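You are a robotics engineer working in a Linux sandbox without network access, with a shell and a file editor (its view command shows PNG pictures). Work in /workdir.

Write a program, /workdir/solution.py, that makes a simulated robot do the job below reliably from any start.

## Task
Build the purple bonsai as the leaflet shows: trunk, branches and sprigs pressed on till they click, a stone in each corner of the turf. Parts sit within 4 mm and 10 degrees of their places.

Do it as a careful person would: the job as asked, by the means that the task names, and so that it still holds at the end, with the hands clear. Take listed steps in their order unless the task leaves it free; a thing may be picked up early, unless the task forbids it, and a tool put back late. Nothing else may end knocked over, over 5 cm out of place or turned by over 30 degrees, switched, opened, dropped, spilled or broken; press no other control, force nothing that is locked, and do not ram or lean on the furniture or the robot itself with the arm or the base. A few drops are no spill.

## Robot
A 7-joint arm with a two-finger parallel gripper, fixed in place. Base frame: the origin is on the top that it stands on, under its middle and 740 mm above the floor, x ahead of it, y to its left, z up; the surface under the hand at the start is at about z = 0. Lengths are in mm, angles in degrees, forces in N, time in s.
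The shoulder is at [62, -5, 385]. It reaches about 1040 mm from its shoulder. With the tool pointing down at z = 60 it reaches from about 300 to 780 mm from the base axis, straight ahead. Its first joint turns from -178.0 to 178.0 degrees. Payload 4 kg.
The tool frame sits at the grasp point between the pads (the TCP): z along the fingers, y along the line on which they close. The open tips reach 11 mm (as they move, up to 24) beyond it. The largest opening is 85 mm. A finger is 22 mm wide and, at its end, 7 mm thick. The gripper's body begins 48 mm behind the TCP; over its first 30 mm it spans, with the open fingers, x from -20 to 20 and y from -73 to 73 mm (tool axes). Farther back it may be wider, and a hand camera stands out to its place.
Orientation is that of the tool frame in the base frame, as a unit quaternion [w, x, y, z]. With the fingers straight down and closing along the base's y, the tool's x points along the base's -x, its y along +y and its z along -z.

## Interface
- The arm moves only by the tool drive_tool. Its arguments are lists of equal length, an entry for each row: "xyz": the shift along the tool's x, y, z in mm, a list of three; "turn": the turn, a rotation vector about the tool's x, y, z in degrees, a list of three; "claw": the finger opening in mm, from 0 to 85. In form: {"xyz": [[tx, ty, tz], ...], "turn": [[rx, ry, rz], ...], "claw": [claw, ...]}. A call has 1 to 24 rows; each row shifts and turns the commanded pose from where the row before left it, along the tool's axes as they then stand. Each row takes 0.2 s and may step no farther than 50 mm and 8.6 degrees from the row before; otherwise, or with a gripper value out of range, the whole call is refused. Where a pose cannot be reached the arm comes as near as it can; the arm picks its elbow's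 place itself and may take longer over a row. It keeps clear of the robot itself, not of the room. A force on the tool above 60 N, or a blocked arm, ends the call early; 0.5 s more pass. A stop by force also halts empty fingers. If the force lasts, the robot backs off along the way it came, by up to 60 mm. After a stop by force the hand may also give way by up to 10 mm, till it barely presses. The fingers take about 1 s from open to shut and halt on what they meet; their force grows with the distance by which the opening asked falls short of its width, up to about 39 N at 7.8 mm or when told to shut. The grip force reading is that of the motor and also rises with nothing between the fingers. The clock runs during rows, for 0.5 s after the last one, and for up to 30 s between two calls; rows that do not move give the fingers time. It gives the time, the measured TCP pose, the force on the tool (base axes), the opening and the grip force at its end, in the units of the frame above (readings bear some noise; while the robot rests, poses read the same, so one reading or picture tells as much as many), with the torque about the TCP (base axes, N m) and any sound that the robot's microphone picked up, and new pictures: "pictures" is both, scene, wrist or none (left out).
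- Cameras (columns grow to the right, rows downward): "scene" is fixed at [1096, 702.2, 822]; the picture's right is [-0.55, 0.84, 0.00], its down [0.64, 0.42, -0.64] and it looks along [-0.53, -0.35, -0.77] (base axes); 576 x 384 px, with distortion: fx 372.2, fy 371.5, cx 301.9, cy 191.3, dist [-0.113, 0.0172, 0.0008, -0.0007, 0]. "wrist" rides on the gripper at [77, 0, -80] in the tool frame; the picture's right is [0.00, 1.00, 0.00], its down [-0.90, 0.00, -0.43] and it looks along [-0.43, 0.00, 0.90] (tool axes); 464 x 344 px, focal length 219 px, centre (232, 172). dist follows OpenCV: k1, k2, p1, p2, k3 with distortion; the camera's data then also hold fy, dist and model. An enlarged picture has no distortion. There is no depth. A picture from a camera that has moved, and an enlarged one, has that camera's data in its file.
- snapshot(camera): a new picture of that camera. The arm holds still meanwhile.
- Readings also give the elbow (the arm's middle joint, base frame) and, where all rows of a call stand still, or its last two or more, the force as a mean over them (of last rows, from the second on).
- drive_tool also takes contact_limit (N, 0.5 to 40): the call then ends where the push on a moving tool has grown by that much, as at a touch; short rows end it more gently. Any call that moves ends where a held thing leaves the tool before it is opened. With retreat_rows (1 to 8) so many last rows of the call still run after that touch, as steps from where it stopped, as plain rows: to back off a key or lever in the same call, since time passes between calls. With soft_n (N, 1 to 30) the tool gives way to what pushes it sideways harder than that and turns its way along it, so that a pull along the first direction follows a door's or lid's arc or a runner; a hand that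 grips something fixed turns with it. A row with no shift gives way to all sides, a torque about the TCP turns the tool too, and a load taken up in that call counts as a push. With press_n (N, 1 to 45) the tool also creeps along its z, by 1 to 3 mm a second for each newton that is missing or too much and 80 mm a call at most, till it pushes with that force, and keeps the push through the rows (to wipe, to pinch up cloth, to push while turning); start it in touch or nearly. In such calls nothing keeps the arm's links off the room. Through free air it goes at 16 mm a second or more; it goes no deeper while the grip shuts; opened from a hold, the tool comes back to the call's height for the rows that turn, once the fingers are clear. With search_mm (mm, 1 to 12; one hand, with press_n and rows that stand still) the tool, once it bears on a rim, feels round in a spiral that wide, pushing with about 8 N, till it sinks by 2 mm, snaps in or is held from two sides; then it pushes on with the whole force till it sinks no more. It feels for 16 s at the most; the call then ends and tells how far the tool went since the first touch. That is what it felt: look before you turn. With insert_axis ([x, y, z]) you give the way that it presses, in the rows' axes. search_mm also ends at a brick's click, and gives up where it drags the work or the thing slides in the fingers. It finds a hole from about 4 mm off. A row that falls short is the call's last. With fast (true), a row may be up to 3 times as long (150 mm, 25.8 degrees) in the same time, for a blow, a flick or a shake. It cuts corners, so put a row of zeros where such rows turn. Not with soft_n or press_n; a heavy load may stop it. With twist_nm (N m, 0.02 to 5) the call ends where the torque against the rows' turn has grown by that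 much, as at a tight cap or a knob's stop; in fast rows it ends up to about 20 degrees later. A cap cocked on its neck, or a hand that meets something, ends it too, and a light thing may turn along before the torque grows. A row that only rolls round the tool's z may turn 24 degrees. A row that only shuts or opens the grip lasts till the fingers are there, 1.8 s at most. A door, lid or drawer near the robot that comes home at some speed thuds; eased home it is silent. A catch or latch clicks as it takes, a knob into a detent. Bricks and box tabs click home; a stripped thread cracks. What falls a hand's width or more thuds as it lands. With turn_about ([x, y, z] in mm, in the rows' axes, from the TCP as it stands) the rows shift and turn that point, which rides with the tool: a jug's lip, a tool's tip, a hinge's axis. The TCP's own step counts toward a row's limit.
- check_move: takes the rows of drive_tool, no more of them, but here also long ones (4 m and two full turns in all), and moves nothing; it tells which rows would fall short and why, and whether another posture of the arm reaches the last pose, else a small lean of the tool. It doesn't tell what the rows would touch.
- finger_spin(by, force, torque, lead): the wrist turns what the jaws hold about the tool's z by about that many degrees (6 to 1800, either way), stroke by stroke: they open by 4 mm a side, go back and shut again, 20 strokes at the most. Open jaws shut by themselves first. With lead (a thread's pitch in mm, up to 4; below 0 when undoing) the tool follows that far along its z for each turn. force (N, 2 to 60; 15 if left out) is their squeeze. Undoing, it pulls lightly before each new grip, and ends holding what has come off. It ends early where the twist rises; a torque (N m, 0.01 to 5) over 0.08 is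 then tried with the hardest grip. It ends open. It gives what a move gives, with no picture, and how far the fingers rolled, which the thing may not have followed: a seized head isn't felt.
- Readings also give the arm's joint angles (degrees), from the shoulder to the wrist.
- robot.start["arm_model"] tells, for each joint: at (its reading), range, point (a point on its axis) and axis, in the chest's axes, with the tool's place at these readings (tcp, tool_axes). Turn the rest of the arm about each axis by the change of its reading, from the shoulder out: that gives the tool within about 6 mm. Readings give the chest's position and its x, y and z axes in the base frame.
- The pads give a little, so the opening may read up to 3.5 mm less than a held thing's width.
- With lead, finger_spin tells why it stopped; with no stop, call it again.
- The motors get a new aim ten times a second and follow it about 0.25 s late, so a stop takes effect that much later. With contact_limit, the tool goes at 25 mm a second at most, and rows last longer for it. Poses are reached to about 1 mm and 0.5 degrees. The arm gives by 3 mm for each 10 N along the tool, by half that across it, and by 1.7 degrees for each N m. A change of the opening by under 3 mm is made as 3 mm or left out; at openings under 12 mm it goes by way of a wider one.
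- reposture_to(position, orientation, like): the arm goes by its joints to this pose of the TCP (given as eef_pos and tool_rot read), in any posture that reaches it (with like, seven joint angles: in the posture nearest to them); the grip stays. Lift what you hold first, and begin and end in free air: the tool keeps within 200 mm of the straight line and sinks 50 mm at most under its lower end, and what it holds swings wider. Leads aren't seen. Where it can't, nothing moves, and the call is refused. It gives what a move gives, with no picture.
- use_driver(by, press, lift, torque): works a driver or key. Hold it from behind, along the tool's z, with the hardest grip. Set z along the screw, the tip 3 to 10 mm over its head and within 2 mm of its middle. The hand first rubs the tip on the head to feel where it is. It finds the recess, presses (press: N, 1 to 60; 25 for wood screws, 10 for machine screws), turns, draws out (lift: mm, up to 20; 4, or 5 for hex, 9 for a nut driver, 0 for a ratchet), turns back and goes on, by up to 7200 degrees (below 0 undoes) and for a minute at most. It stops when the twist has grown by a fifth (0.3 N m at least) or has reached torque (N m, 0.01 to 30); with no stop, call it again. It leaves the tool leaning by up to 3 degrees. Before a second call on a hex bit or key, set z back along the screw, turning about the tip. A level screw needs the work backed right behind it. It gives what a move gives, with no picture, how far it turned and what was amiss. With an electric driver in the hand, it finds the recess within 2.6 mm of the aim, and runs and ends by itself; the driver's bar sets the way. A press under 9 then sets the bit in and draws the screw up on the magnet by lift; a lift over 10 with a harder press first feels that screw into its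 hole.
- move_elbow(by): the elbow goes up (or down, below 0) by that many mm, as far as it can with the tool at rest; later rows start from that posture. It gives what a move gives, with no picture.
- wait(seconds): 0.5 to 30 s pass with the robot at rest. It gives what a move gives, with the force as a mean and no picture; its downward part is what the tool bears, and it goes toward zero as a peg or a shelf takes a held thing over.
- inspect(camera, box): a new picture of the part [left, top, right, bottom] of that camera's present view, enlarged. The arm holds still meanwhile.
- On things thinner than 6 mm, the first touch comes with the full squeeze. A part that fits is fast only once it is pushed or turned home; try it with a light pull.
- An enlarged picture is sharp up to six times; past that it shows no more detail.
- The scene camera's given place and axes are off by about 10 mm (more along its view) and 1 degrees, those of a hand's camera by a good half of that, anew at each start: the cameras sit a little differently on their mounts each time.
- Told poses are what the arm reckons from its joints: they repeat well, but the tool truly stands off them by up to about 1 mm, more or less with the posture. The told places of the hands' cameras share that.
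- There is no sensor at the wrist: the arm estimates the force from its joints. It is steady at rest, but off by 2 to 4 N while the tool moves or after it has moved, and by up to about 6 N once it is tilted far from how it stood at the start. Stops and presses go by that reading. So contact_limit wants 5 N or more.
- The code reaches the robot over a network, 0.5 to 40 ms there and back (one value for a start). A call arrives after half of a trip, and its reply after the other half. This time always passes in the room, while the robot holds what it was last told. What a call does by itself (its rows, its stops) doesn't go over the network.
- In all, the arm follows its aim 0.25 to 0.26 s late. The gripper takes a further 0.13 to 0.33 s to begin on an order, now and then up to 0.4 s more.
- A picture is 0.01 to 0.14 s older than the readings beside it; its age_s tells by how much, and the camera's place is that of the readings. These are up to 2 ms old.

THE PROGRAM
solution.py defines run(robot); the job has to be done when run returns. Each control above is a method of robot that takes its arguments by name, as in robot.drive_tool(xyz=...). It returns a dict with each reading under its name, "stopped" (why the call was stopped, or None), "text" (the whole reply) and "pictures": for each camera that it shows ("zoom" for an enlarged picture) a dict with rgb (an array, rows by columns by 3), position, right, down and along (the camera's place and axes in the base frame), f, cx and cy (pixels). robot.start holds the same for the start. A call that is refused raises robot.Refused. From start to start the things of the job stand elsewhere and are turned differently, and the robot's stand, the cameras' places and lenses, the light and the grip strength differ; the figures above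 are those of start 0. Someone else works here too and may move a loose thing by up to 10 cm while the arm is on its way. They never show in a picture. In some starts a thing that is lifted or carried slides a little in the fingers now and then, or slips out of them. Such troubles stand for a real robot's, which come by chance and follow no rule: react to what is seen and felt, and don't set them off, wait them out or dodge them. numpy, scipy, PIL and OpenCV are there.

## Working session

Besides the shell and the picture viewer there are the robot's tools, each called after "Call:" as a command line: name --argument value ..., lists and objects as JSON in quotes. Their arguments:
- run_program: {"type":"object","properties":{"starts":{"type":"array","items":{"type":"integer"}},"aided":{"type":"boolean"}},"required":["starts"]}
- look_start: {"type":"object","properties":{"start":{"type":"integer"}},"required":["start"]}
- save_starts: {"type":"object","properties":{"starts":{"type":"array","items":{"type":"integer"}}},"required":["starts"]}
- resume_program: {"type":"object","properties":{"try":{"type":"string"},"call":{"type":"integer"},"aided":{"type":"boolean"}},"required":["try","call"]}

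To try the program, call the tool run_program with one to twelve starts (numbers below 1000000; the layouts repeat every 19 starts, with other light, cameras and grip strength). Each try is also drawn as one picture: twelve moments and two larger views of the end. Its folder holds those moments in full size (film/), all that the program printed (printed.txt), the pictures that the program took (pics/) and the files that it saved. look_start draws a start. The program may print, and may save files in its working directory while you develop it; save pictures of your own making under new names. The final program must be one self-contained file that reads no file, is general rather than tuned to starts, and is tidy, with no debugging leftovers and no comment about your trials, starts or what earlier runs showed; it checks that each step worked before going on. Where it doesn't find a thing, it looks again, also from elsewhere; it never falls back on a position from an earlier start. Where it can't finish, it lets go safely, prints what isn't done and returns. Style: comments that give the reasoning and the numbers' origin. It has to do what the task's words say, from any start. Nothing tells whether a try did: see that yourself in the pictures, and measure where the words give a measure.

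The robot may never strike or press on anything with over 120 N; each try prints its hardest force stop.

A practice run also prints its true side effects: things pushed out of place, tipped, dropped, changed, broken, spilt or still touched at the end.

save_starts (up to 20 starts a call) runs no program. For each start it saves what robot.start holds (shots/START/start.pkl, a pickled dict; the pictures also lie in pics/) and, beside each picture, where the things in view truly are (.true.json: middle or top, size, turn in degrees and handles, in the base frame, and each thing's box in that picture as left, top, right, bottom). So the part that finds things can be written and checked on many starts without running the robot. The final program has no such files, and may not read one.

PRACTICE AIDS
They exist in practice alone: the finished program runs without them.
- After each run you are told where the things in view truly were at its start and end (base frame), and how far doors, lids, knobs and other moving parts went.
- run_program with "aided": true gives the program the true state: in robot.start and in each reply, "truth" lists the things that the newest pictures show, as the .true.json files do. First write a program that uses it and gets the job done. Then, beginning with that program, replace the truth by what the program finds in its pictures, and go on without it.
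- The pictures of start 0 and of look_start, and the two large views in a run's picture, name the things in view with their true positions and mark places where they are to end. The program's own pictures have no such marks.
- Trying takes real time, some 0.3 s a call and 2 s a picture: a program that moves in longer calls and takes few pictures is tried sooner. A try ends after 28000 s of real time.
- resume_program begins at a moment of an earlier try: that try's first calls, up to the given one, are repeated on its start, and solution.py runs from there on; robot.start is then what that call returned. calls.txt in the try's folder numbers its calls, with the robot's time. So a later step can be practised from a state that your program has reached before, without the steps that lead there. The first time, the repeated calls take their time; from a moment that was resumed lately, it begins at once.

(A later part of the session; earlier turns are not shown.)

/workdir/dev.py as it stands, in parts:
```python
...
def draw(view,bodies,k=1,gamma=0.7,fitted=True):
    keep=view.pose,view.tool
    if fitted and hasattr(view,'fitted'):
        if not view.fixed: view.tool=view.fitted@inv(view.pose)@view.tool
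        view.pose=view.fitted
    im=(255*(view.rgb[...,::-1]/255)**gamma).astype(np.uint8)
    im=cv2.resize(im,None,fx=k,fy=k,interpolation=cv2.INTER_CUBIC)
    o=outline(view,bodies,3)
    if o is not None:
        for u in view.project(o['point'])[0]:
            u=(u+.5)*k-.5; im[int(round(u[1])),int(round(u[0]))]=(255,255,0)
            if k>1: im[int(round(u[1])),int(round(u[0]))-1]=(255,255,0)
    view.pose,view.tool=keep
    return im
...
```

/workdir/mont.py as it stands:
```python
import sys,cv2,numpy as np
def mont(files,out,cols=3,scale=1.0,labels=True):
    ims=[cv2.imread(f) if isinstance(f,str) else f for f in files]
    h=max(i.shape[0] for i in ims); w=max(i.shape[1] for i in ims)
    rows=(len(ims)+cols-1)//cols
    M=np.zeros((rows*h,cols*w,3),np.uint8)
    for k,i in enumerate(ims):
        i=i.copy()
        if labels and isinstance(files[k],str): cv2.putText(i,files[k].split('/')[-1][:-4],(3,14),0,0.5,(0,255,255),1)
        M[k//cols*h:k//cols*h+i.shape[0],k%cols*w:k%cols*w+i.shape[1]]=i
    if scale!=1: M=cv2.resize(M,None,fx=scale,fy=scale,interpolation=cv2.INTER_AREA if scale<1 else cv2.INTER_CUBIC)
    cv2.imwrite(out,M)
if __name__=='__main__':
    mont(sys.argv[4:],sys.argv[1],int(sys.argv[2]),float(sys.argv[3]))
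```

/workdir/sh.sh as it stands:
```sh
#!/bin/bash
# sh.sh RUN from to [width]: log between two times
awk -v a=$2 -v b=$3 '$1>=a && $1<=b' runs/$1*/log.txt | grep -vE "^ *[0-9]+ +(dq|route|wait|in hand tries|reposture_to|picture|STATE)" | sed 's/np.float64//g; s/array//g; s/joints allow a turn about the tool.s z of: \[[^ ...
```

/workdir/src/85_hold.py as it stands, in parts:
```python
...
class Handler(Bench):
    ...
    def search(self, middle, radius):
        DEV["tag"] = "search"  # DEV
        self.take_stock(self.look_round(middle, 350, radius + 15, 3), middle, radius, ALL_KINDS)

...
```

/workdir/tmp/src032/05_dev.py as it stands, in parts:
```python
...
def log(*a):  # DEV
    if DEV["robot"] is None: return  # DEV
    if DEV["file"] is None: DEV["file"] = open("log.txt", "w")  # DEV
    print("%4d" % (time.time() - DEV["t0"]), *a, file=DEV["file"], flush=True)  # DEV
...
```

```bash
cd /workdir; sed -n 1,200p src/40_parts.py
```

```text
PIN_LENGTH, PEG_LENGTH = 11.5, 13.0
ALL_ROUND = np.arange(0, 360, 15.0)


def drum_balls(x, y, low, high, radius):
    """Balls (x, y, z, radius) that fill an upright cylinder, for collision checks."""
    r = min(radius, (high - low) / 2, max(0.42 * radius, 4.0))
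    levels = np.linspace(low + r, high - r, int((high - low - 2 * r) / r) + 2)
    count = int(np.ceil(2 * np.pi * (radius - r) / r)) if radius - r > 2 else 0
    if count == 0:
        return np.array([[x, y, z, radius] for z in np.clip(levels, low + radius / 2, high - radius / 2)])
    middles = np.vstack([ring([x, y, z], radius - r, count) for z in levels] + [[x, y, low + r], [x, y, high - r]])
    return np.column_stack([middles, np.full(len(middles), r)])


def chain_balls(chain, spacing=4.0):
    chain = np.asarray(chain, float)
    along = np.r_[0, np.cumsum(norm(np.diff(chain[:, :3], axis=0)))]
    at = np.linspace(0, along[-1], int(along[-1] / spacing) + 2)
    return np.column_stack([np.interp(at, along, column) for column in chain.T])


def loop_balls(corners, radius, spacing):
    return chain_balls([(*corner, radius) for corner in (*corners, corners[0])], spacing)


def placed_balls(T, balls):
    return np.column_stack([apply(T, balls[:, :3]), balls[:, 3]])


def grips_on(middle, axis, width, cost, depths=(6, 13)):
    """Ways to pinch a cylinder: the closing line turned round its axis, the fingers leant about that line (at 0
    they point against the axis), their tips so deep past the middle. A slanting pad reaches deeper with its corner,
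    so its tip may stay short. Rows of (tool pose, width, cost)."""
    axis = unit(axis)
    first = frame_zy(-axis, EY if abs(axis[1]) < 0.9 else EX)
    grips = []
    for lean in np.arange(-120, 121, 15.0):  # no hand gets at a part's place from below
        across, along = abs(np.sin(np.radians(lean))), abs(np.cos(np.radians(lean)))
        for depth in depths:
            least = depth == min(depths)
            depth -= 9 * along * least * (across > 0.6)
            grips += [(pose(middle, rot(axis * turn) @ first @ rot([0, lean, 0])) @ pose([0, 0, depth - tip_depth(width)]),
                       width, cost + 0.4 * least) for turn in ALL_ROUND]
    return grips


def presses_on(top, width, turns, leans):
    """Ways to set the fingertips' lowest edge on a level face, with what stands on it (so wide) between them."""
    return [(pose(top, rot(turn * UP) @ rot(180 * EX) @ rot(lean * EY)) @ pose([11 * np.sign(lean), 0, -tip_depth(width)]),
             width, abs(lean) / 15) for turn in turns for lean in leans]


def columns(rows):
    return dict(zip(("tool", "width", "cost"), map(np.array, zip(*rows))))


class Kind:
    """A sort of part: its look, its bulk, and how to hold it. The `firm` grips serve to put it in its place, the
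    `presses` to push it home from above. The `holds` (x, y, z, radius) are where it can be pinched anyhow, to lay
    it down another way."""

    def __init__(self, name, shape, balls, firm=(), holds=(), presses=(), spare=12, pins=(), core=None, collars=()):
        self.name, self.shape, self.balls, self.spare, self.pins = name, shape, np.vstack(balls), spare, pins
        self.firm, self.presses, self.holds = columns(firm), columns(presses), np.array(holds, float)
        self.core, self.collars = core, dict(collars)
        self.middle = (self.balls[:, :3].min(0) + self.balls[:, :3].max(0)) / 2
        self.reach = np.max(norm(self.balls[:, :3] - self.middle) + self.balls[:, 3])

    @cached_property
    def grips(self):
        return self.pinches(*self.firm.values())

    def pinches(self, tools, widths, costs):
        """Those grips that really pinch the part, and whose hand clears it when coming in `spare` mm wider."""
        # Limbs are bent and knotty: the pads meet whatever stands out most between them.
        x, y, z = apply(inv(tools), self.balls[:, :3]).transpose(2, 0, 1)
        tip = tip_depth(widths)[:, None]
        aside = np.hypot(np.maximum(np.abs(x) - 11, 0), np.maximum(np.abs(z - tip + 19) - 19, 0))
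        between_pads = (aside < self.balls[:, 3]) & (np.abs(y) < widths[:, None] / 2 + 8)
        bulge = np.sqrt(np.maximum(self.balls[:, 3] ** 2 - aside ** 2, 0))
        high, low = np.where(between_pads, y + bulge, -99).max(1), np.where(between_pads, y - bulge, 99).min(1)
        knotty = high - low - widths
        tools = tools @ pose(np.outer((high + low) / 2 * (knotty > 1), EY))
        free = knotty < (9 if self is STONE else 6)
        widths = widths + 3 * np.ceil(np.maximum(knotty - 1, 0) / 3)
        for width in np.unique(widths[free]):
            rows = free & (widths == width)
            gaps = [gap_to_balls(tools[rows], width, self.balls, slice(2, None), most=5) + 1]
            gaps += [gap_to_balls(tools[rows] @ pose([0, 0, -back]), width + self.spare, self.balls, most=5)
                     for back in (0, 15, 30, 50)]
            free[rows] = np.min(gaps, 0) > 2.5
        return dict(tool=tools[free], width=widths[free], cost=(costs + 0.2 * np.maximum(knotty, 0))[free])

    @cached_property
    def rests(self):
        """The poses in which it lies on a level top at z = 0, its middle over the origin. They are the faces of its
        hull that have the centre of mass well inside. A sprig lies on its crown's side."""
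        if self is STONE:
            return np.eye(4)[None]
        if self is SPRIG:
            return pose([-30, 0, 21.5], rot(90 * EY) @ axis_turns(UP, np.array([0, 35, 145, 180, 215, 325])))
        corners = np.vstack([corners for _, corners in self.shape.pieces(np.array([1e4, 0, 0]))])
        centre = np.average(self.balls[:, :3], 0, self.balls[:, 3] ** 2)
        faces_down = []
        for plane in ConvexHull(corners).equations:
            T = pose(axes=frame_zy(-plane[:3], unit([0.31, 0.83, 0.47])).T)
            points = apply(T, corners - centre)
            feet = points[points[:, 2] < points[:, 2].min() + 0.5, :2]
            inside = -ConvexHull(feet, qhull_options="QJ").equations[:, 2].max() if len(feet) > 3 else 0
            if inside > 7 and -points[:, 2].min() < 42:  # with less it rolls off the socket's round edge
                faces_down.append((inside, shifted(T, np.r_[-apply(T, self.middle)[:2], -apply(T, corners)[:, 2].min()])))
        rests = []
        for _, T in sorted(faces_down, key=lambda face: -face[0]):
            if all(angle_between(T[2, :3], other[2, :3]) > 20 for other in rests):
                rests.append(T)
        return np.array(rests)

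    @cached_property
    def propped(self):
        """On a bare top a branch rolls over. With its main limb on a board's edge it stands on its socket, leaning by
        under 10 degrees. This is that pose, with the origin under the point that bears on the board."""
        for lean in np.arange(0, 15, 0.25):
            T = nudged(np.eye(4), [0, 0, 0, 0, lean, 0], 10.4 * EX)
            x, y, z, radius = min(placed_balls(T, chain_balls(self.shape.limbs[0])), key=lambda ball: ball[2] - ball[3])
            if z - radius < BOARD_TOP:
                return shifted(T, [-x, -y, 0])


def twig_solids(x, y, z):
    """A twig's end: a black cup with its top at z, and the green pin on it."""
    return [("green", drum(x, y, z, z + PIN_LENGTH, 2.35, count=16)), ("black", drum(x, y, z - 7.8, z, 4.35, 5.75, 16))]


def twig_balls(x, y, z):
    return np.vstack([chain_balls([(x, y, z, 2.4), (x, y, z + PIN_LENGTH - 2, 2.4)], 3), [x, y, z - 3.5, 6]])


def limb_holds(limbs):
    return [(*ball[:3], round(ball[3])) for limb in limbs for ball in chain_balls(limb, 9)[1:] if ball[3] > 3]


def branch_kind(name, colour, limbs, pins):
    """Held by its socket, a branch takes the press straight along the peg. Held by its main limb, it can only be set
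    on the peg, and best with the socket near by and on the hand camera's side."""
    solids = [(colour, drum(0, 0, 0, 10.2, 10.37)), ("black", drum(0, 0, 10.2, 25, 10.15))]
    balls = [drum_balls(0, 0, 0, 25, 10.3)] + [chain_balls(limb) for limb in limbs] + [twig_balls(*pin) for pin in pins]
    holds = limb_holds(limbs) + [(0, 0, z, 10.5) for z in (6, 10, 14, 18)] + [(x, y, z - 3, 5.5) for x, y, z in pins]
    firm = grips_on([0, 0, 15], UP, 21, 0)
    for before, ball, after in zip(*(np.array(limbs[0])[k:] for k in range(3))):
        if 15 < ball[0] < 62:
            firm += [(tool, width, cost + 2.0 * (tool[0, 0] > 0))
                     for tool, width, cost in grips_on(ball[:3], (after - before)[:3], 12, 2.5 + ball[0] / 30, (8,))]
    return Kind(name, Shape(solids + [s for pin in pins for s in twig_solids(*pin)], limbs), balls, firm, holds,
                presses_on([0, 0, 25], 13, (0, 180), (-24, -12, 0, 12, 24)), pins=pins, collars={colour: (0, 0, 5)})


# The tops of the trunk's collars, with the heading of the branch that goes on each; and its own pin.
STUBS = {"red": ((-40, 0, 62), 180), "yellow": ((42, 0, 82), 0), "blue": ((-2, 42, 102), 90)}
TRUNK_TIP = (0, -12, 166)


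def trunk_kind():
    """It is held by its upper stem, as the planter's rim leaves no room at its foot. Held by a collar, it can only
    be set on its peg: a push so far off the axis would jam it."""
    solids = [("black", drum(0, 0, 0, 39, 15.5))] + twig_solids(*TRUNK_TIP)
    balls = [drum_balls(0, 0, 0, 39, 15.5), twig_balls(*TRUNK_TIP)] + [chain_balls(limb) for limb in TRUNK_LIMBS]
    holds = limb_holds(TRUNK_LIMBS) + [(0, 0, z, 15.5) for z in (8, 16, 24, 32)] + [(*(TRUNK_TIP - 3 * UP), 5.5)]
    stem = np.array(TRUNK_LIMBS[0])
    firm = [grip for k in (7, 10, 11) for grip in grips_on(stem[k, :3], stem[k + 1, :3] - stem[k - 1, :3], round(2 * stem[k, 3]), 0)]
    for colour, ((x, y, z), _) in STUBS.items():
        solids += [(colour, drum(x, y, z - 7.9, z, 10.45)), ("black", drum(x, y, z - 12.9, z - 7.9, 7.5, 10.05)),
                   ("hidden", block((x - 4.3, x + 4.3), (y - 4.3, y + 4.3), (z, z + PEG_LENGTH)))]  # mirrors its surroundings
        balls += [drum_balls(x, y, z - 10, z, 10.45), drum_balls(x, y, z, z + PEG_LENGTH, 5)]
        holds += 2 * [(x, y, z - 4, 10.5)] + [(x, y, z + 6, 4.5)]
        firm += grips_on([x, y, z - 4], UP, 21, 2.5, depths=(7, 12))
    return Kind("trunk", Shape(solids, TRUNK_LIMBS), balls, firm, holds, presses_on(TRUNK_TIP, 5, ALL_ROUND, (-15, 0, 15)),
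                pins=[TRUNK_TIP], collars={colour: top - 4 * UP for colour, (top, _) in STUBS.items()})


CROWN = np.array([0, 0, 43.0])  # the middle of a sprig's crown, which is 42 mm thick and 36 mm long


def sprig_shape(squeeze=1.0, bush=1.0):
    """The smooth stem is what can be measured; the ragged crown only hides it. A grip flattens the stem too (along y)."""
    crown = [ring(CROWN + bush * z * UP, bush * radius, 16) for z, radius in ((-22, 12), (-15, 22), (0, 26), (15, 21), (22, 9))]
    return Shape([("lilac", drum(0, 0, 0, 22, 5.9) * [1, squeeze, 1]), ("hidden", drum(0, 0, 21, 28, 6.5, count=12)), ("leaves", np.vstack(crown))])


def sprig_kind():
    # Only a stem that leans toward the hand camera is seen past the crown.
    firm = [(tool, width, cost + 2.0 * np.clip(1 + tool[2, 0] / 0.4, 0, 1) + 1.0 * (tool[2, 2] > 0.1))
            for tool, width, cost in grips_on(CROWN, UP, 42, 0, depths=(8, 14))]
    return Kind("sprig", sprig_shape(), [drum_balls(0, 0, 24, 60, 21.5), drum_balls(0, 0, 0, 26, 6)], firm,
                [(0, 0, 35, 21), (*CROWN, 21), (0, 0, 51, 21), (0, 0, 8, 6)], presses_on([0, 0, 60], 0, ALL_ROUND, (-40, -20, 0, 20, 40)), spare=14)


def stone_kind():
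    balls = [[x, y, 10, 10] for x in (-7, 0, 7) for y in (-3.3, 3.3)]
    # From above, as tilted pads would roll it. Across, it is widest 14 mm up, so the fingertips may stay above its
```

```bash
cd /workdir; cat > tmp/pr.py <<'EOF'
# presses from above: geometry and result
import glob,re,sys
import numpy as np
for R in sorted(sum((glob.glob(f'/workdir/runs/{a}_*') for a in sys.argv[1:]),[])):
    L=open(R+'/log.txt').read().splitlines(); step=''
    for i,l in enumerate(L):
        if '=====' in l: step=l.split('=====')[1]
        if ' presses [' in l:
            out=''; k=l.split()[-1]
            for m in L[i+1:i+60]:
                if 'check' in m or 'TROUBLE' in m or '=====' in m: break
                g=re.search(r"drive_tool (\{.*?\}) -> t\S+ \[([^\]]*)\] F\[([^\]]*)\] w(\S+)",m)
                if g:
                    p=np.array(eval(g.group(2))); f=np.array(eval(g.group(3)))
                    if 'contact_limit' in g.group(1): p0=p; out+=' z%.0f'%p[2]
                    elif out and (f[2]>4 or 'heard' in m): out+=' %+.1f/F%.0f,%.0f/w%.0f%s'%(p[2]-p0[2],f[2],np.hypot(*f[:2]),float(g.group(4)),'!' if 'heard' in m else '')
                    if 'heard' in m: break
            print(R[-11:],step[:7],'k',k,out[:150])
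EOF
python tmp/pr.py 034 033 032 031 | grep -v trunk
```

```text
031_start26  long b k 1  z182 -2.4/F8,2/w16 -1.3/F12,5/w4 -1.0/F7,4/w1 -1.1/F14,7/w1 -1.2/F20,8/w1 -1.3/F27,10/w1 -1.4/F35,11/w1 -2.1/F45,16/w1!
031_start27  forked k 7  z221 -2.4/F8,3/w16 -2.2/F8,3/w14 -2.2/F8,3/w14 -2.3/F15,6/w14 -2.3/F20,7/w14 -3.3/F26,7/w14!
031_start32  long b k 1  z182 -1.4/F7,1/w16 -0.5/F9,4/w0 -0.4/F7,4/w0 -0.5/F15,7/w0 -0.6/F20,7/w0 -0.7/F26,10/w0 -0.8/F35,12/w0 -1.6/F45,17/w0!
032_start28  long b k 8  z183 -3.3/F8,2/w16 -1.9/F12,4/w0 -1.9/F8,3/w0 -2.0/F14,5/w0 -2.0/F20,6/w0 -2.2/F27,7/w0 -2.9/F34,11/w0!
032_start28  short  k 7  z202 -3.1/F10,3/w16 -3.2/F10,3/w14 -3.1/F10,3/w14 -3.2/F16,5/w14 -3.3/F20,6/w14 -4.1/F28,8/w14!
032_start29  long b k 1  z183 -2.6/F7,2/w16 -1.3/F10,6/w0 -1.2/F8,6/w0 -1.3/F14,8/w0 -1.4/F21,11/w0 -1.5/F28,12/w0 -1.6/F36,15/w0 -1.7/F44,16/w0 -2.9/F32,14/w0!
032_start29  sprig  k 47  z317
032_start31  short  k 7  z200 -1.9/F7,2/w16 -1.7/F8,1/w14 -1.7/F8,1/w14 -1.8/F15,3/w14 -1.8/F20,5/w14 -3.0/F26,7/w14!
032_start31  sprig  k 32  z272 -4.3/F6,2/w0 -5.5/F14,4/w0!
032_start35  short  k 7  z201 -2.5/F8,3/w16 -2.2/F10,3/w14 -2.2/F8,3/w14 -2.4/F14,4/w14 -3.3/F21,8/w14!
032_start35  sprig  k 82  z320
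032_start35  sprig  k 22  z320
032_start35  sprig  k 77  z321
032_start35  sprig  k 77  z277
032_start36  forked k 7  z221 -2.4/F8,1/w16 -2.1/F7,1/w14 -2.1/F7,1/w14 -2.3/F14,2/w14 -3.1/F20,5/w14!
033_start23  long b k 1  z182 -1.7/F8,2/w16 +0.0/F12,7/w0 +0.1/F7,5/w0 +0.0/F14,9/w0 -0.1/F21,10/w0 -0.2/F27,12/w0 -0.3/F35,13/w0 -0.4/F45,17/w0 -0.8/F31,12/w0 -0.8/F24,10/w0
033_start23  long b k 8  z182 -1.4/F8,2/w16 +0.5/F14,8/w0 +0.5/F8,6/w0 +0.5/F14,8/w0 +0.4/F20,11/w0 +0.3/F26,10/w0 +0.2/F35,13/w0 +0.1/F46,17/w0 -0.5/F33,13/w0!
033_start45  short  k 7  z200 -1.4/F8,5/w16 -1.1/F8,3/w14 -1.1/F8,3/w14 -1.2/F14,4/w14 -1.3/F20,6/w14 -2.6/F27,8/w14!
033_start48  long b k 1  z182 -2.1/F8,1/w16 -0.7/F12,4/w0 -0.7/F9,3/w0 -0.8/F15,6/w0 -0.9/F19,6/w0 -1.0/F28,10/w0 -1.0/F34,9/w0 -1.1/F45,13/w0 -1.5/F32,12/w0!
034_start51  long b k 8  z182 -2.1/F7,3/w16 +0.8/F15,8/w0 +0.8/F9,6/w0 +0.8/F14,8/w0 +0.7/F20,11/w0 +0.6/F26,10/w0 +0.5/F36,14/w0 +0.4/F45,18/w0 +0.1/F31,15/w0 +0.1/F26,13/w0
034_start51  long b k 1  z182 -1.9/F6,2/w16 +0.2/F12,7/w0 +0.2/F7,4/w0 +0.1/F15,9/w0 +0.1/F20,10/w0 +0.0/F27,13/w0 -0.1/F34,15/w0 -0.3/F45,17/w0 -0.7/F34,15/w0 -0.7/F25,13/w0
034_start51  long b k 1  z182 -2.8/F8,2/w16 +0.6/F12,6/w0 +0.7/F8,5/w0 +0.6/F14,7/w0 +0.5/F20,8/w0 +0.4/F28,12/w0 +0.3/F35,14/w0 +0.2/F45,17/w0 +0.0/F35,15/w0 +0.0/F26,12/w0 
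034_start51  long b k 1  z183 -2.9/F6,3/w16 +0.7/F12,8/w0 +0.8/F8,6/w0 +0.7/F14,9/w0 +0.6/F21,11/w0 +0.6/F26,13/w0 +0.4/F35,16/w0 +0.3/F45,18/w0 +0.8/F36,17/w0 +0.9/F26,14/w0
034_start51  long b k 1  z183 -2.7/F6,2/w16 +0.8/F10,6/w0 +0.8/F7,5/w0 +0.7/F15,8/w0 +0.7/F20,10/w0 +0.6/F27,13/w0 +0.5/F35,14/w0 +0.3/F44,14/w0 -0.3/F34,14/w0 -0.3/F28,13/w0
034_start51  long b k 0 
034_start51  long b k 0 
```

```bash
cd /workdir; cat src/39_limbs.py | cut -c1-260; sed -n 200,250p src/40_parts.py; cat src/30_hand.py
```

```text
# ---------------------------------------------------------------- the parts
# All sizes were measured on the parts, by fitting these shapes to enlarged pictures from several sides; the places
# on the planter are those of the leaflet's view from above. A part's origin is the mouth of its socket, z is up.

# The limbs of the black parts, as chains of balls (x, y, z, radius).
TRUNK_LIMBS = [
    [(-3.4, -1.3, 41.5, 12.8), (-4.1, 2.3, 48.9, 12.3), (-3.1, 4.9, 56.5, 11.7), (-0.3, 5.3, 64.2, 11.1),
     (3, 3.3, 71.7, 10.4), (4.7, 0.2, 79.4, 9.6), (5.2, -2.8, 87.3, 9.1), (6.4, -5.1, 95.3, 8.9),
     (4.5, -6.3, 103.1, 8.5), (2.3, -6.7, 111.8, 8.3), (1.3, -7.6, 120.5, 7.8), (-0.4, -8.1, 128.8, 7.4),
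     (0, -9.4, 136.2, 6.4), (-0.3, -10.3, 143.8, 5), (-0.5, -11.2, 153.1, 4.4), (0.6, -12.8, 162.2, 3.9)],
    [(-2, 3, 59.7, 9.8), (6.8, 1.3, 59.8, 9.1), (15.5, 0, 60.1, 8.4), (24.1, -0.4, 61.6, 7.7),
     (32.7, -0.3, 63.8, 6.7), (40.9, 1.1, 67.3, 4.7), (48.7, 2.7, 71.5, 2.4)],
    [(0.1, 11, 63.1, 10.5), (2.1, 15.4, 69.1, 9.2), (2.5, 20.2, 75.1, 8.2), (0.8, 26, 80.2, 7.5),
     (-1.4, 32.7, 83.7, 7.1), (-2.3, 39, 88, 6.6), (-2.4, 45.3, 92.8, 6.1)],
    [(-5.5, -4.5, 41.4, 12.2), (-13.7, -2.5, 41.7, 10.7), (-21.8, -0.4, 41.9, 9.2), (-30.6, 0.8, 44.4, 7.5),
     (-38.6, 1.9, 48.7, 5.6)]]
LONG_LIMBS = [
    [(-5.4, -1.1, 21.3, 5.3), (1.6, -0.4, 26, 5.9), (9.1, -0.8, 30.5, 6.4), (17.7, -0.8, 33.8, 6.4),
     (26.6, 0, 35, 6.3), (34.7, -0.1, 36.3, 6.3), (43.3, -0.6, 35.1, 5.7), (51.9, -1.5, 33.4, 5.4),
     (59.7, -1.2, 30.9, 5.8), (68.2, -1.5, 28.9, 5.7), (77.8, -2.6, 28, 5.6), (87.4, -0.7, 27.3, 5.1),
     (95.2, -0.6, 29.8, 4.7), (101.2, 1.2, 34.3, 4.4)],
    [(41.3, 3.7, 34.3, 2.9), (45, 10.5, 35.7, 4), (49.9, 16.7, 37.7, 5), (53, 23.6, 40, 4.4),
     (55, 29.4, 44.1, 3.4), (58.2, 34.5, 49.3, 2.8)],
    [(41.4, -2.3, 35.9, 4.2), (43.8, -9.4, 37.8, 4.3), (45.7, -17, 40.8, 4.3), (47.7, -23.3, 45.1, 3.5),
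     (50.5, -29.9, 49.5, 3.2), (52.1, -35.7, 55.5, 3.4)]]
SHORT_LIMBS = [
    [(-0.2, -5, 24.5, 5.4), (6.1, -2.1, 28.6, 5.7), (13, -0.5, 32, 6), (21.1, -0.6, 33.4, 6.2),
     (30.5, -0.2, 32.2, 6.5), (39.7, -1, 31.4, 6.6), (47.5, -1.9, 28.7, 5.5), (56.1, -1.9, 27.7, 5),
     (64.4, -1.3, 24.7, 5), (73.5, -1, 23.9, 4.5), (80.3, -0.5, 27, 4.4), (85.1, 0.7, 33, 3.7)],
    [(33.2, -5.3, 32.6, 3.6), (33.8, -12.9, 35.2, 3.9), (34, -19.3, 38.7, 4.2), (37.4, -26.7, 42.7, 3.5),
     (40.2, -33, 48.7, 2.6)],
    [(32.5, 3.5, 32.4, 3.1), (33.1, 9.7, 35.9, 4.2), (36.2, 15.3, 39.2, 4.7), (38.5, 22.2, 43.3, 3.9),
     (40.6, 29.3, 47.8, 3.1), (42.8, 35.8, 53, 3.4)]]
FORKED_LIMBS = [
    [(-3.4, 3.7, 21.2, 6), (2.4, 0.8, 26.4, 6.4), (8.9, -0.6, 30.4, 6.6), (17.7, -1.7, 32.6, 6.4),
     (26.4, -1.3, 32.2, 5.9), (34.7, -2.1, 31.1, 5.9), (43.9, -2.3, 29.8, 5.4), (53.3, -2, 28.2, 4.9),
     (61.6, -0.7, 26.4, 4.4), (68.3, 1.2, 28.3, 4), (73, -1.5, 35.1, 3.5)],
    [(25.1, -10.5, 35.9, 4.2), (25.3, -15.8, 39, 4.8), (26.9, -22.9, 44.8, 4.1), (29.4, -29.4, 50, 3.6),
     (32, -34.3, 56.2, 3.3)],
    [(19.6, -3.3, 33.8, 5.2), (21.4, 4.8, 34.9, 4.3), (23.2, 12.6, 35.9, 3.7), (24.1, 19.7, 39.6, 3.5),
     (25.5, 25.3, 45.7, 3.7), (27.7, 30.5, 52.9, 3.9)]]
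# The stone's corners in tenths of a mm, fitted to its outlines from all sides. Its pointed end is at -x.
STONE_CORNERS = 0.1 * np.array([
    (61,-102,6), (-60,-99,11), (108,-68,12), (-107,67,14), (-103,-63,22), (148,86,51), (107,-117,52), (-145,82,55),
    (144,-82,55), (170,43,55), (-55,-130,56), (103,110,57), (-100,104,61), (-100,-103,61), (-162,0,67),
    (-176,-17,100), (-163,-50,100), (-140,79,100), (118,121,100), (153,92,100), (156,-95,100), (174,56,100),
    (177,-57,100), (182,-18,100), (-169,0,138), (0,131,140), (-165,-41,142), (168,-42,144), (-106,-114,146),
    (56,135,146), (-56,-135,147), (147,85,147), (107,118,148), (107,-117,148), (150,-88,150), (-57,90,176),
    (108,68,188), (-135,-24,190), (0,111,191), (61,101,192), (-110,-70,193), (110,-70,193), (-62,-103,196),
    (62,-103,196), (-73,0,214), (52,41,218), (53,-42,222), (-53,-42,223)])


    # From above, as tilted pads would roll it. Across, it is widest 14 mm up, so the fingertips may stay above its
    # middle and clear the rim in a corner of the turf. Along, it is widest in the middle and squirts out of such a grip.
    firm = [(pose([0, 0, 10], rot(turn * UP) @ rot(180 * EX) @ rot(lean * EY)) @ pose([0, 0, depth - abs(lean) / 15 - tip_depth(width)]),
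             width, cost + abs(lean) / 30)
            for turns, width, depth, cost in (((0, 180), 27, 2, 0), ((0, 180), 27, -1, 4), ((90, 270), 35, 3.5, 1))
            for turn in turns for lean in (-30, -15, 0, 15, 30)]
    return Kind("stone", Shape([("stone", STONE_CORNERS)]), [balls], firm, [(0, 0, 10, 13.5)], spare=9)


def rounded(a, b, radius, z):
    """The outline of a level rectangle with half sides a and b and round corners."""
    return np.vstack([[sx * (a - radius), sy * (b - radius), z] + radius * heading(np.arange(0, 91, 15.0) + 90 * quarter)
                      for quarter, (sx, sy) in enumerate([(1, 1), (-1, 1), (-1, -1), (1, -1)])])


# The planter's origin is the middle of its foot; its label faces -y, and the peg stands 10 mm left of the middle.
TURF, RIM = 56.0, 73.7
TRUNK_SEAT = pose([-10, 0, 64.6])
STONE_PLACES = [pose([x, y, TURF]) for x in (-74, 74) for y in (-34, 34)]


def planter_kind():
    lip = np.vstack([rounded(113, 68.1, 12.6, RIM), rounded(114.7, 69.8, 14.3, RIM - 1.7), rounded(114.7, 69.8, 14.3, 58.4)])
    pot = np.vstack([rounded(108, 63, 14, 58.4), rounded(100, 55, 14, 0)])
    shape = Shape([("white", lip), ("hidden", pot), ("grey", drum(-10, 0, 64.4, 64.6, 19.2))])
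    walls = [loop_balls(rounded(110.4, 65.4, 10, RIM - 4.5), 4.6, 5), loop_balls(rounded(108.5, 63.5, 10, 60), 6.3, 8)]
    return Kind("planter", shape, walls + [drum_balls(-10, 0, 52, 64.6, 19.2), drum_balls(-10, 0, 64, 82, 7.5)],
                core=block((-108, 108), (-63, 63), (0, TURF - 1)))


def board_kind(name, a, b, pegs, radius):
    """A board 14 mm thick with half sides a and b, and pegs 13 mm high. Its edges are faint, hence 2 mm more bulk."""
    core = block((-a, a), (-b, b), (0, BOARD_TOP))
    balls = [loop_balls(block((5 - a, a - 5), (5 - b, b - 5), [7])[[0, 1, 3, 2]], 7, 6)]
    balls += [[[x, y, z, radius] for z in (17, 23)] for x, y in pegs]
    return Kind(name, Shape([]), balls, pins=[(x, y, BOARD_TOP + 4) for x, y in pegs], core=core)


BOARD_TOP = 14.0
BOARDS = [board_kind("sprig board", 100, 135, block((-75, 0, 75), (-112.5, -37.5, 37.5, 112.5), [0])[:, :2], 4),
          board_kind("branch board", 115, 150, [(-76, 85), (65, 75), (30, -6), (-33, -121)], 8)]


PLANTER, STONE, TRUNK, SPRIG = planter_kind(), stone_kind(), trunk_kind(), sprig_kind()
BRANCHES = {
    "red": branch_kind("long branch", "red", LONG_LIMBS, [(100, 0, 44), (57, 34, 56), (52, -34, 62)]),
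    "yellow": branch_kind("short branch", "yellow", SHORT_LIMBS, [(84, 0, 42), (40, -34, 54), (42, 34, 60)]),
    "blue": branch_kind("forked branch", "blue", FORKED_LIMBS, [(72, 0, 44), (26, 31, 58), (30, -31, 62)])}


class Part(Body):
# ---------------------------------------------------------------- the gripper

def tip_depth(opening):
    """How far the fingertips reach beyond the TCP: they ride on 57 mm links, from 11 mm when open to 24 when shut."""
    return np.sqrt(57.15 ** 2 - (opening / 2 - 5.5) ** 2) - 32.55


@lru_cache(None)
def hand_boxes(opening):
    """The hand as boxes (low corner, high corner) in the tool frame, measured in pictures of it. Pads come first."""
    h, t = opening / 2, tip_depth(opening)
    finger = [[(-11, h, t - 38), (11, h + 6.5, t)],  # pad
              [(-8, h + 6.5, t - 38), (8, h + 12.7, t - 8)],  # the finger behind it
              [(-19.5, h, t - 56), (19.5, h + 17, t - 38)],  # inner knuckle
              [(-14, h + 17, t - 56), (14, h + 33, t - 39)],  # outer knuckle
              [(-20, h, -95), (20, max(h + 33, 66), t - 56)]]  # linkage
    boxes = []
    for low, high in finger:
        boxes += [[low, high], [(low[0], -high[1], low[2]), (high[0], -low[1], high[2])]]
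    boxes += [[(-20, -43, -95), (20, 43, -48)],  # palm
              [(-32, -40, -100), (32, 40, -62)],  # housing
              [(-38, -38, -250), (38, 38, -92)],  # wrist
              [(-57, -19, -122), (-36, 19, -80)],  # box on the wrist's back
              [(36, -20, -125), (101, 20, -74)],  # hand camera and its bracket
              [(30, -47, -178), (82, 47, -125)]]  # the arm's own camera housing
    return np.array(boxes, float)


@lru_cache(None)
def hand_corners(opening):
    return np.vstack([block(*box.T) for box in hand_boxes(opening)])


def hand_body(opening):
    """The fingers and the palm as the hand camera sees them: they hide a little more than their boxes."""
    solids = [block(*zip(low - 1, high + 1)) for low, high in hand_boxes(round(opening))[:8]]
    solids.append(block((-20, 26), (-85, 85), (-56, -46)))
    return screen_of(solids, held=True)


def robot_body(kin, q, opening):
    """The whole robot as the scene camera sees it, with room for that camera's own error."""
    tool, points, _ = kin.chain(q)
    ball = np.vstack([drum(0, 0, -45, 45, 40, count=8), ring([0, 0, 0], 60, 8)])
    joints = [[60, 0, 140], points[1], points[3], points[5], tool[:3, 3] - 220 * tool[:3, 2]]
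    solids = [np.vstack([ball + a, ball + b]) for a, b in zip(joints, joints[1:])]
    solids += [apply(tool, block(*zip(low - 0.5, high + 0.5))) for low, high in hand_boxes(round(opening))]
    solids += [block((-97, 123), (-135, 220), (50, 104)), drum(-55, 175, 100, 600, 35, count=8)]
    return screen_of(solids)


def gap_to_balls(tools, opening, balls, boxes=slice(None), most=40.0):
    """For each tool pose, the least distance (up to `most`) from the hand's boxes to the balls (x, y, z, radius)."""
    gaps = np.full(len(tools), most)
    low, high = hand_boxes(opening)[boxes].astype(np.float32).transpose(1, 0, 2)
    for first in range(0, len(tools), 256):
        some = tools[first:first + 256]
        local = apply(inv(some), balls[:, :3]).astype(np.float32)
        roomy = (most + balls[:, 3:]).astype(np.float32)
        which, ball = np.nonzero(np.all((local > low.min(0) - roomy) & (local < high.max(0) + roomy), -1))
        points, least = local[which, ball], np.full(len(which), np.inf, np.float32)
        for a, b in zip(low, high):
            outside = np.maximum(np.maximum(a - points, points - b), 0)
            least = np.minimum(least, np.einsum("nk,nk->n", outside, outside))
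        np.minimum.at(gaps, first + which, np.sqrt(least) - balls[ball, 3])
    return gaps
```

```bash
cd /workdir; grep -E "picture" runs/034_start51/log.txt | awk '$1>=520 && $1<=830' | tr '\n' ';' | cut -c1-900; cat tmp/v1.py
```

```text
 529 picture 87 held f295; 530 picture 88 watch f1213; 536 picture 89 held f290; 538 picture 90 lineup f355; 538 picture 91 lineup f2154; 546 picture 92 sits f289; 588 picture 93 after f343; 601 picture 94 after f343; 608 picture 95 after f345; 614 picture 96 after f343; 618 picture 97 locate f316; 627 picture 98 locate f315; 646 picture 99 before f412; 656 picture 100 held f275; 658 picture 101 watch f1213; 680 picture 102 locate f315; 686 picture 103 locate f316; 693 picture 104 before f431; 701 picture 105 held f295; 701 picture 106 watch f1213; 710 picture 107 held f294; 717 picture 108 held f315; 719 picture 109 lineup f331; 720 picture 110 lineup f2154; 728 picture 111 sits f321; 772 picture 112 after f344; 777 picture 113 after f343; 787 picture 114 after f342; 788 picture 115 tune f1212; 825 picture 116 after f343; 828 picture 117 after f343; 829 picture 118 tune f1199;
from dev import *
import sys
V=resumed(sys.argv[1])
ims=[]
for k in map(int,sys.argv[2:]):
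    v=V[k]; im=(255*(v.rgb[...,::-1]/255)**0.7).astype(np.uint8); im=cv2.resize(im,(464,344)); cv2.putText(im,str(k)+' '+v.tag,(5,15),0,.5,(0,255,255)); ims.append(im)
n=3 if len(ims)!=4 else 2
while len(ims)%n and len(ims)>n: ims.append(0*ims[0])
cv2.imwrite('tmp/a.png',np.vstack([np.hstack(ims[k:k+n]) for k in range(0,len(ims),n)]))
```

```bash
cd /workdir; python tmp/v1.py 034_start51 92 110 111 112 113 114
```

```text
(no output)
```

View /workdir/tmp/a.png

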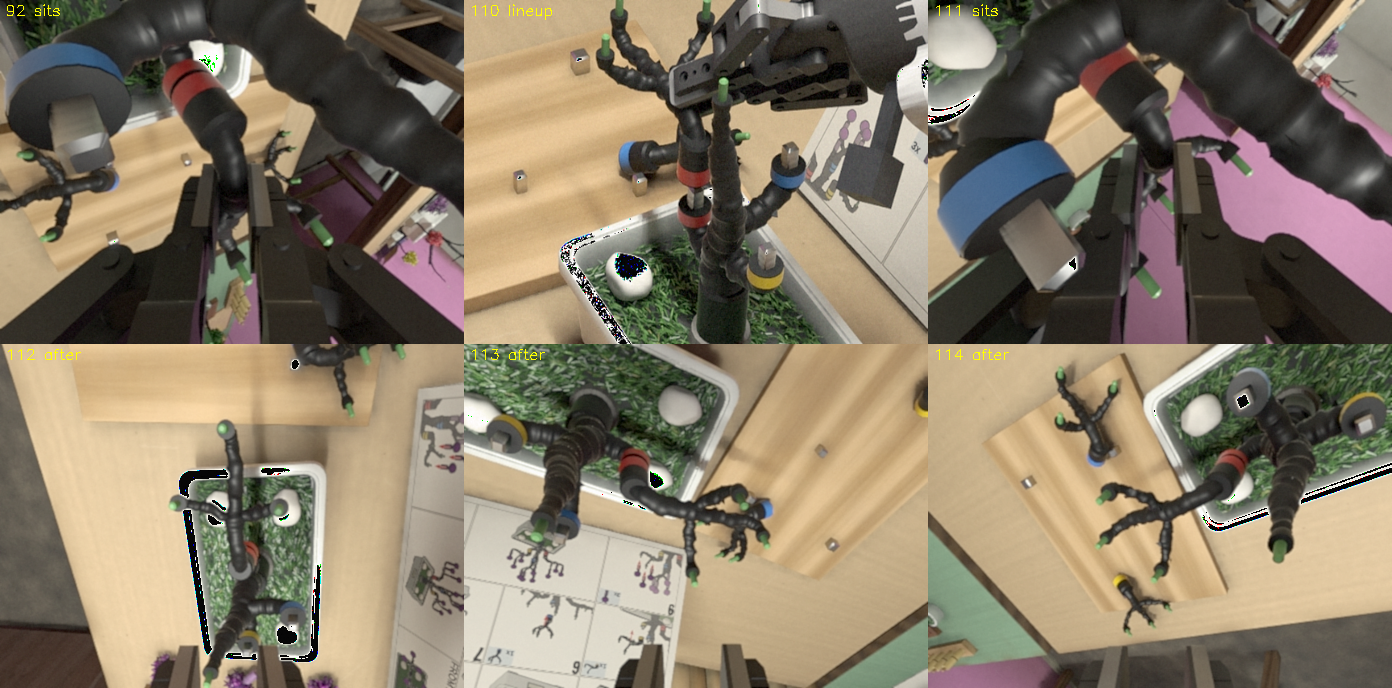

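```bash
cd /workdir; awk '$2>=623 && $2<=642' runs/034_start51/calls.txt | cut -c1-260; head -3 runs/034_start51/calls.txt; cat build.sh
```

```text
424 623.9 s drive_tool
425 625.2 s drive_tool
426 626.5 s drive_tool
427 627.8 s drive_tool
428 629.1 s drive_tool
429 630.4 s drive_tool
430 631.7 s drive_tool
431 632.6 s drive_tool
432 633.5 s drive_tool
433 634.4 s drive_tool
434 635.3 s drive_tool
435 637.4 s drive_tool
436 638.5 s drive_tool
437 640.6 s drive_tool
1 2.2 s drive_tool
2 4.2 s reposture_to
3 5.9 s reposture_to
#!/bin/bash
# ./build.sh [extra files]: all of src/ (plus extras) -> solution.py ; FINAL=1 strips the DEV lines
cd /workdir; cat src/*.py "$@" > solution.py
if [ -n "$FINAL" ]; then sed -i '/# DEV$/d' solution.py; fi
python3 -m py_compile solution.py && wc -l solution.py
```

```bash
cd /workdir; ./sh.sh 034_start37 1380 1600 170 | grep -v "drive_tool" | head -60; grep -E "picture" runs/034_start37/log.txt | awk '$1>=1380 && $1<=1900' | grep -E "held|before" | tr '\n' ';' | cut -c1-1200;  ./sh.sh 034_start37 2280 2410 200 | grep -v "drive_tool" | head -40
```

```text
1384 in hand [-0.5  0.9 -1. ] [87.3  1.  22.6] match 1.00 46
1384    truth [-119.0, 213.0, 21.0] -82.0 90 err [-65.9 173.8  39.4] az 127 tilt 91
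1385 watch [-0.3  0.  -0. ] 0.1 match 0.59 607
1385 bring [1.7 1.9 2.6 8. ] 19 0.0
1418 in hand [0. 0. 0.] [0. 0. 0.] match 0.20 44
1418    truth [308.0, 567.0, 255.0] 139.0 0 err [-113.2   55.8  -14.8] az 61 tilt 0
1418 TROUBLE the sprig is not to be made out in the fingers
1421 bring [40.9 40.9 40.9 40.9] 264 False
1447 laid down at [-0.2  0.5  0.4] [158.9 459.3  21.5] [-0.5 -0.9  0. ] tilt 90
1452 ranks [ 5.1  5.9 21.2 60.  60.  60.   6.2]
1464 stock [('sprig', 209, 288, 21, 90)] 8
1464 located match 0.96 45
1464    truth [211.0, 286.0, 21.0] 19.0 90 err [-1.1 -0.4  0.2] az 19 tilt 90
1464 pick 14 seat 624 both 5 best 2.9
1470 grip 163 cost 2.9 width 42.0 z in part [ 0.2 -0.9 -0.3] at [-4.2 15.7 47.3] z [-0.4  0.1 -0.9]
1472 sharpened 0.7 0.0 match 0.93 96
1472    truth [211.0, 286.0, 21.0] 19.0 90 err [-0.6 -0.9  0.2] az 19 tilt 90
1480 in hand [0.7 0.6 0.4] [72.5 -0.  19.7] match 1.00 45
1480    truth [210.0, 286.0, 60.0] 19.0 90 err [ 0.7 -1.   0.1] az -161 tilt 90
1481 watch [-0.4 -0.3 -0. ] 0.1 match 0.56 568
1481 bring [1.7 1.8 2.9 9.2] 19 0.0
1510 in hand [0. 0. 0.] [0. 0. 0.] match 0.14 44
1510    truth [195.0, 623.0, 240.0] 154.0 0 err [-0.3 -0.6  0.4] az 46 tilt 0
1510 TROUBLE the sprig is not to be made out in the fingers
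1512 bring [41.  41.  41.4 41.4] 42 False
1547 laid down at [-0.2  0.7  0.2] [608.1 548.3  21.5] [-0.9 -0.5  0. ] tilt 90
1553 ranks [ 5.9 21.  60.  60.  60.   6.5  5.7]
1562 stock [('sprig', 582, 542, 21, 90)] 8
1562 located match 0.98 45
1562    truth [579.0, 541.0, 21.0] -58.0 90 err [-0.2 -0.8 -0.1] az -57 tilt 90
1562 pick 14 seat 624 both 14 best 2.5
1569 grip 159 cost 2.5 width 42.0 z in part [-0.7 -0.7 -0.3] at [11.5 11.5 47.3] z [ 0.3  0.1 -1. ]
1570 sharpened 0.7 0.5 match 0.90 96
1570    truth [579.0, 541.0, 21.0] -58.0 90 err [-0.8 -1.2 -0.1] az -58 tilt 90
1579 in hand [0.  0.5 1.2] [130.1  -0.   36.8] match 0.76 45
1579    truth [579.0, 540.0, 60.0] -58.0 90 err [-0.1 -0.7 -0.5] az -72 tilt 89
1580 watch [-0.2 -0.   0. ] 0.1 match 0.60 597
1580 bring [1.5 1.8 2.7 9.2] 19 0.0
1597 in hand [0. 0. 0.] [0. 0. 0.] match 0.09 47
1597    truth [195.0, 622.0, 240.0] 169.0 1 err [-0.1  0.7 -0.1] az 46 tilt 0
1597 TROUBLE the sprig is not to be made out in the fingers
1600 bring [41.  41.  41.4 41.4] 42 False
1384 picture 158 held f428;1417 picture 160 held f428;1471 picture 163 before f654;1480 picture 164 held f427;1509 picture 166 held f428;1570 picture 169 before f652;1579 picture 170 held f426;1596 picture 172 held f430;1663 picture 175 before f693;1673 picture 176 held f464;1743 picture 179 before f626;1753 picture 180 held f404;1793 picture 182 held f403;1869 picture 185 before f651;1879 picture 186 held f425;1894 picture 188 held f426;
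2281 touch at [-0.6 -0.8 12. ]
2282 pushed to [-0.9 -0.9 11.7]
2285 aimed [2.  0.  0.2]
2290 touch at [ 0.1 -0.1  9.6]
2292 pushed to [ 0.4 -0.1 -0.4]
2302 ===== sprig 2 on the short branch
2302 ranks [60 60 60]
2310 stock [('sprig', -116, 212, 21, 90)] 4
2310 located match 0.74 47
2310    truth [-119.0, 213.0, 21.0] -82.0 90 err [ 0.1 -1.1  0.2] az -82 tilt 90
2310 pick 21 seat 528 both 19 best 3.3
2330 TROUBLE the sprig is out of reach
2340 ranks [60.  60.   7.3]
2346 stock [('sprig', -117, 213, 21, 90)] 4
2346 located match 0.86 49
2346    truth [-119.0, 213.0, 21.0] -82.0 90 err [-0.5 -0.3  0. ] az -84 tilt 90
2346 pick 18 seat 528 both 17 best 3.3
2365 TROUBLE the sprig is out of reach
2365 ranks [60.  60.  11.3]
2387 stock [('sprig', -117, 213, 21, 90)] 4
2387 located match 0.84 50
2387    truth [-119.0, 213.0, 21.0] -82.0 90 err [-0.7  0.3 -0. ] az -84 tilt 90
2387 pick 20 seat 528 both 19 best 3.3
2406 TROUBLE the sprig is out of reach
2406 ranks [60.  60.  15.3]
```

```bash
cd /workdir; sed -i 's|im=(255\*(v.rgb\[...,::-1\]/255)\*\*0.7)|im=(255*(np.minimum(v.rgb[...,::-1],255)/255)**0.7)|' tmp/v1.py; sed -i 's|im=(255\*(view.rgb\[...,::-1\]/255)\*\*gamma)|im=(255*(np.minimum(view.rgb[...,::-1],255)/255)**gamma)|' dev.py; python tmp/v1.py 034_start37 164 166 172 180 182 188; awk '$1>=2310 && $1<=2332' runs/034_start37/log.txt | cut -c1-200
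```

```text
2310 wait {'seconds': 0.5} -> t2363 [-156.6, 275.9, 146.0] F[-1.4, 1.5, -1.7] w30.0 
2310 picture 226 locate f426
2310 stock [('sprig', -116, 212, 21, 90)] 4
2310 located match 0.74 47
2310    truth [-119.0, 213.0, 21.0] -82.0 90 err [ 0.1 -1.1  0.2] az -82 tilt 90
2310 pick 21 seat 528 both 19 best 3.3
2311 drive_tool {} -> t2364 [-156.6, 275.9, 146.0] F[-1.2, 1.5, -1.6] w56.0 joints allow a turn about the tool's z of: [160.0, -130.0]
2315 route None miss 0.0 [ 164.   74.   -1.   79. -156.  -85.    5.] False
2318 route None miss 0.0 [ 169.   55.   31.  104.  -13.   56. -122.] False
2321 route None miss 0.0 [ 159.   76.   -1.   73.   20.   89. -158.] False
2324 route None miss 0.0 [169.  61.  -3. 101.  32.  64. 162.] False
2327 route None miss 0.0 [ 161.   61.   -2.   96. -155.  -67.    4.] False
2330 route None miss 0.0 [161.  61.  -2.  96.  25.  67.   4.] False
2330 TROUBLE the sprig is out of reach
2330 STATE trouble5 t 2364.5
```

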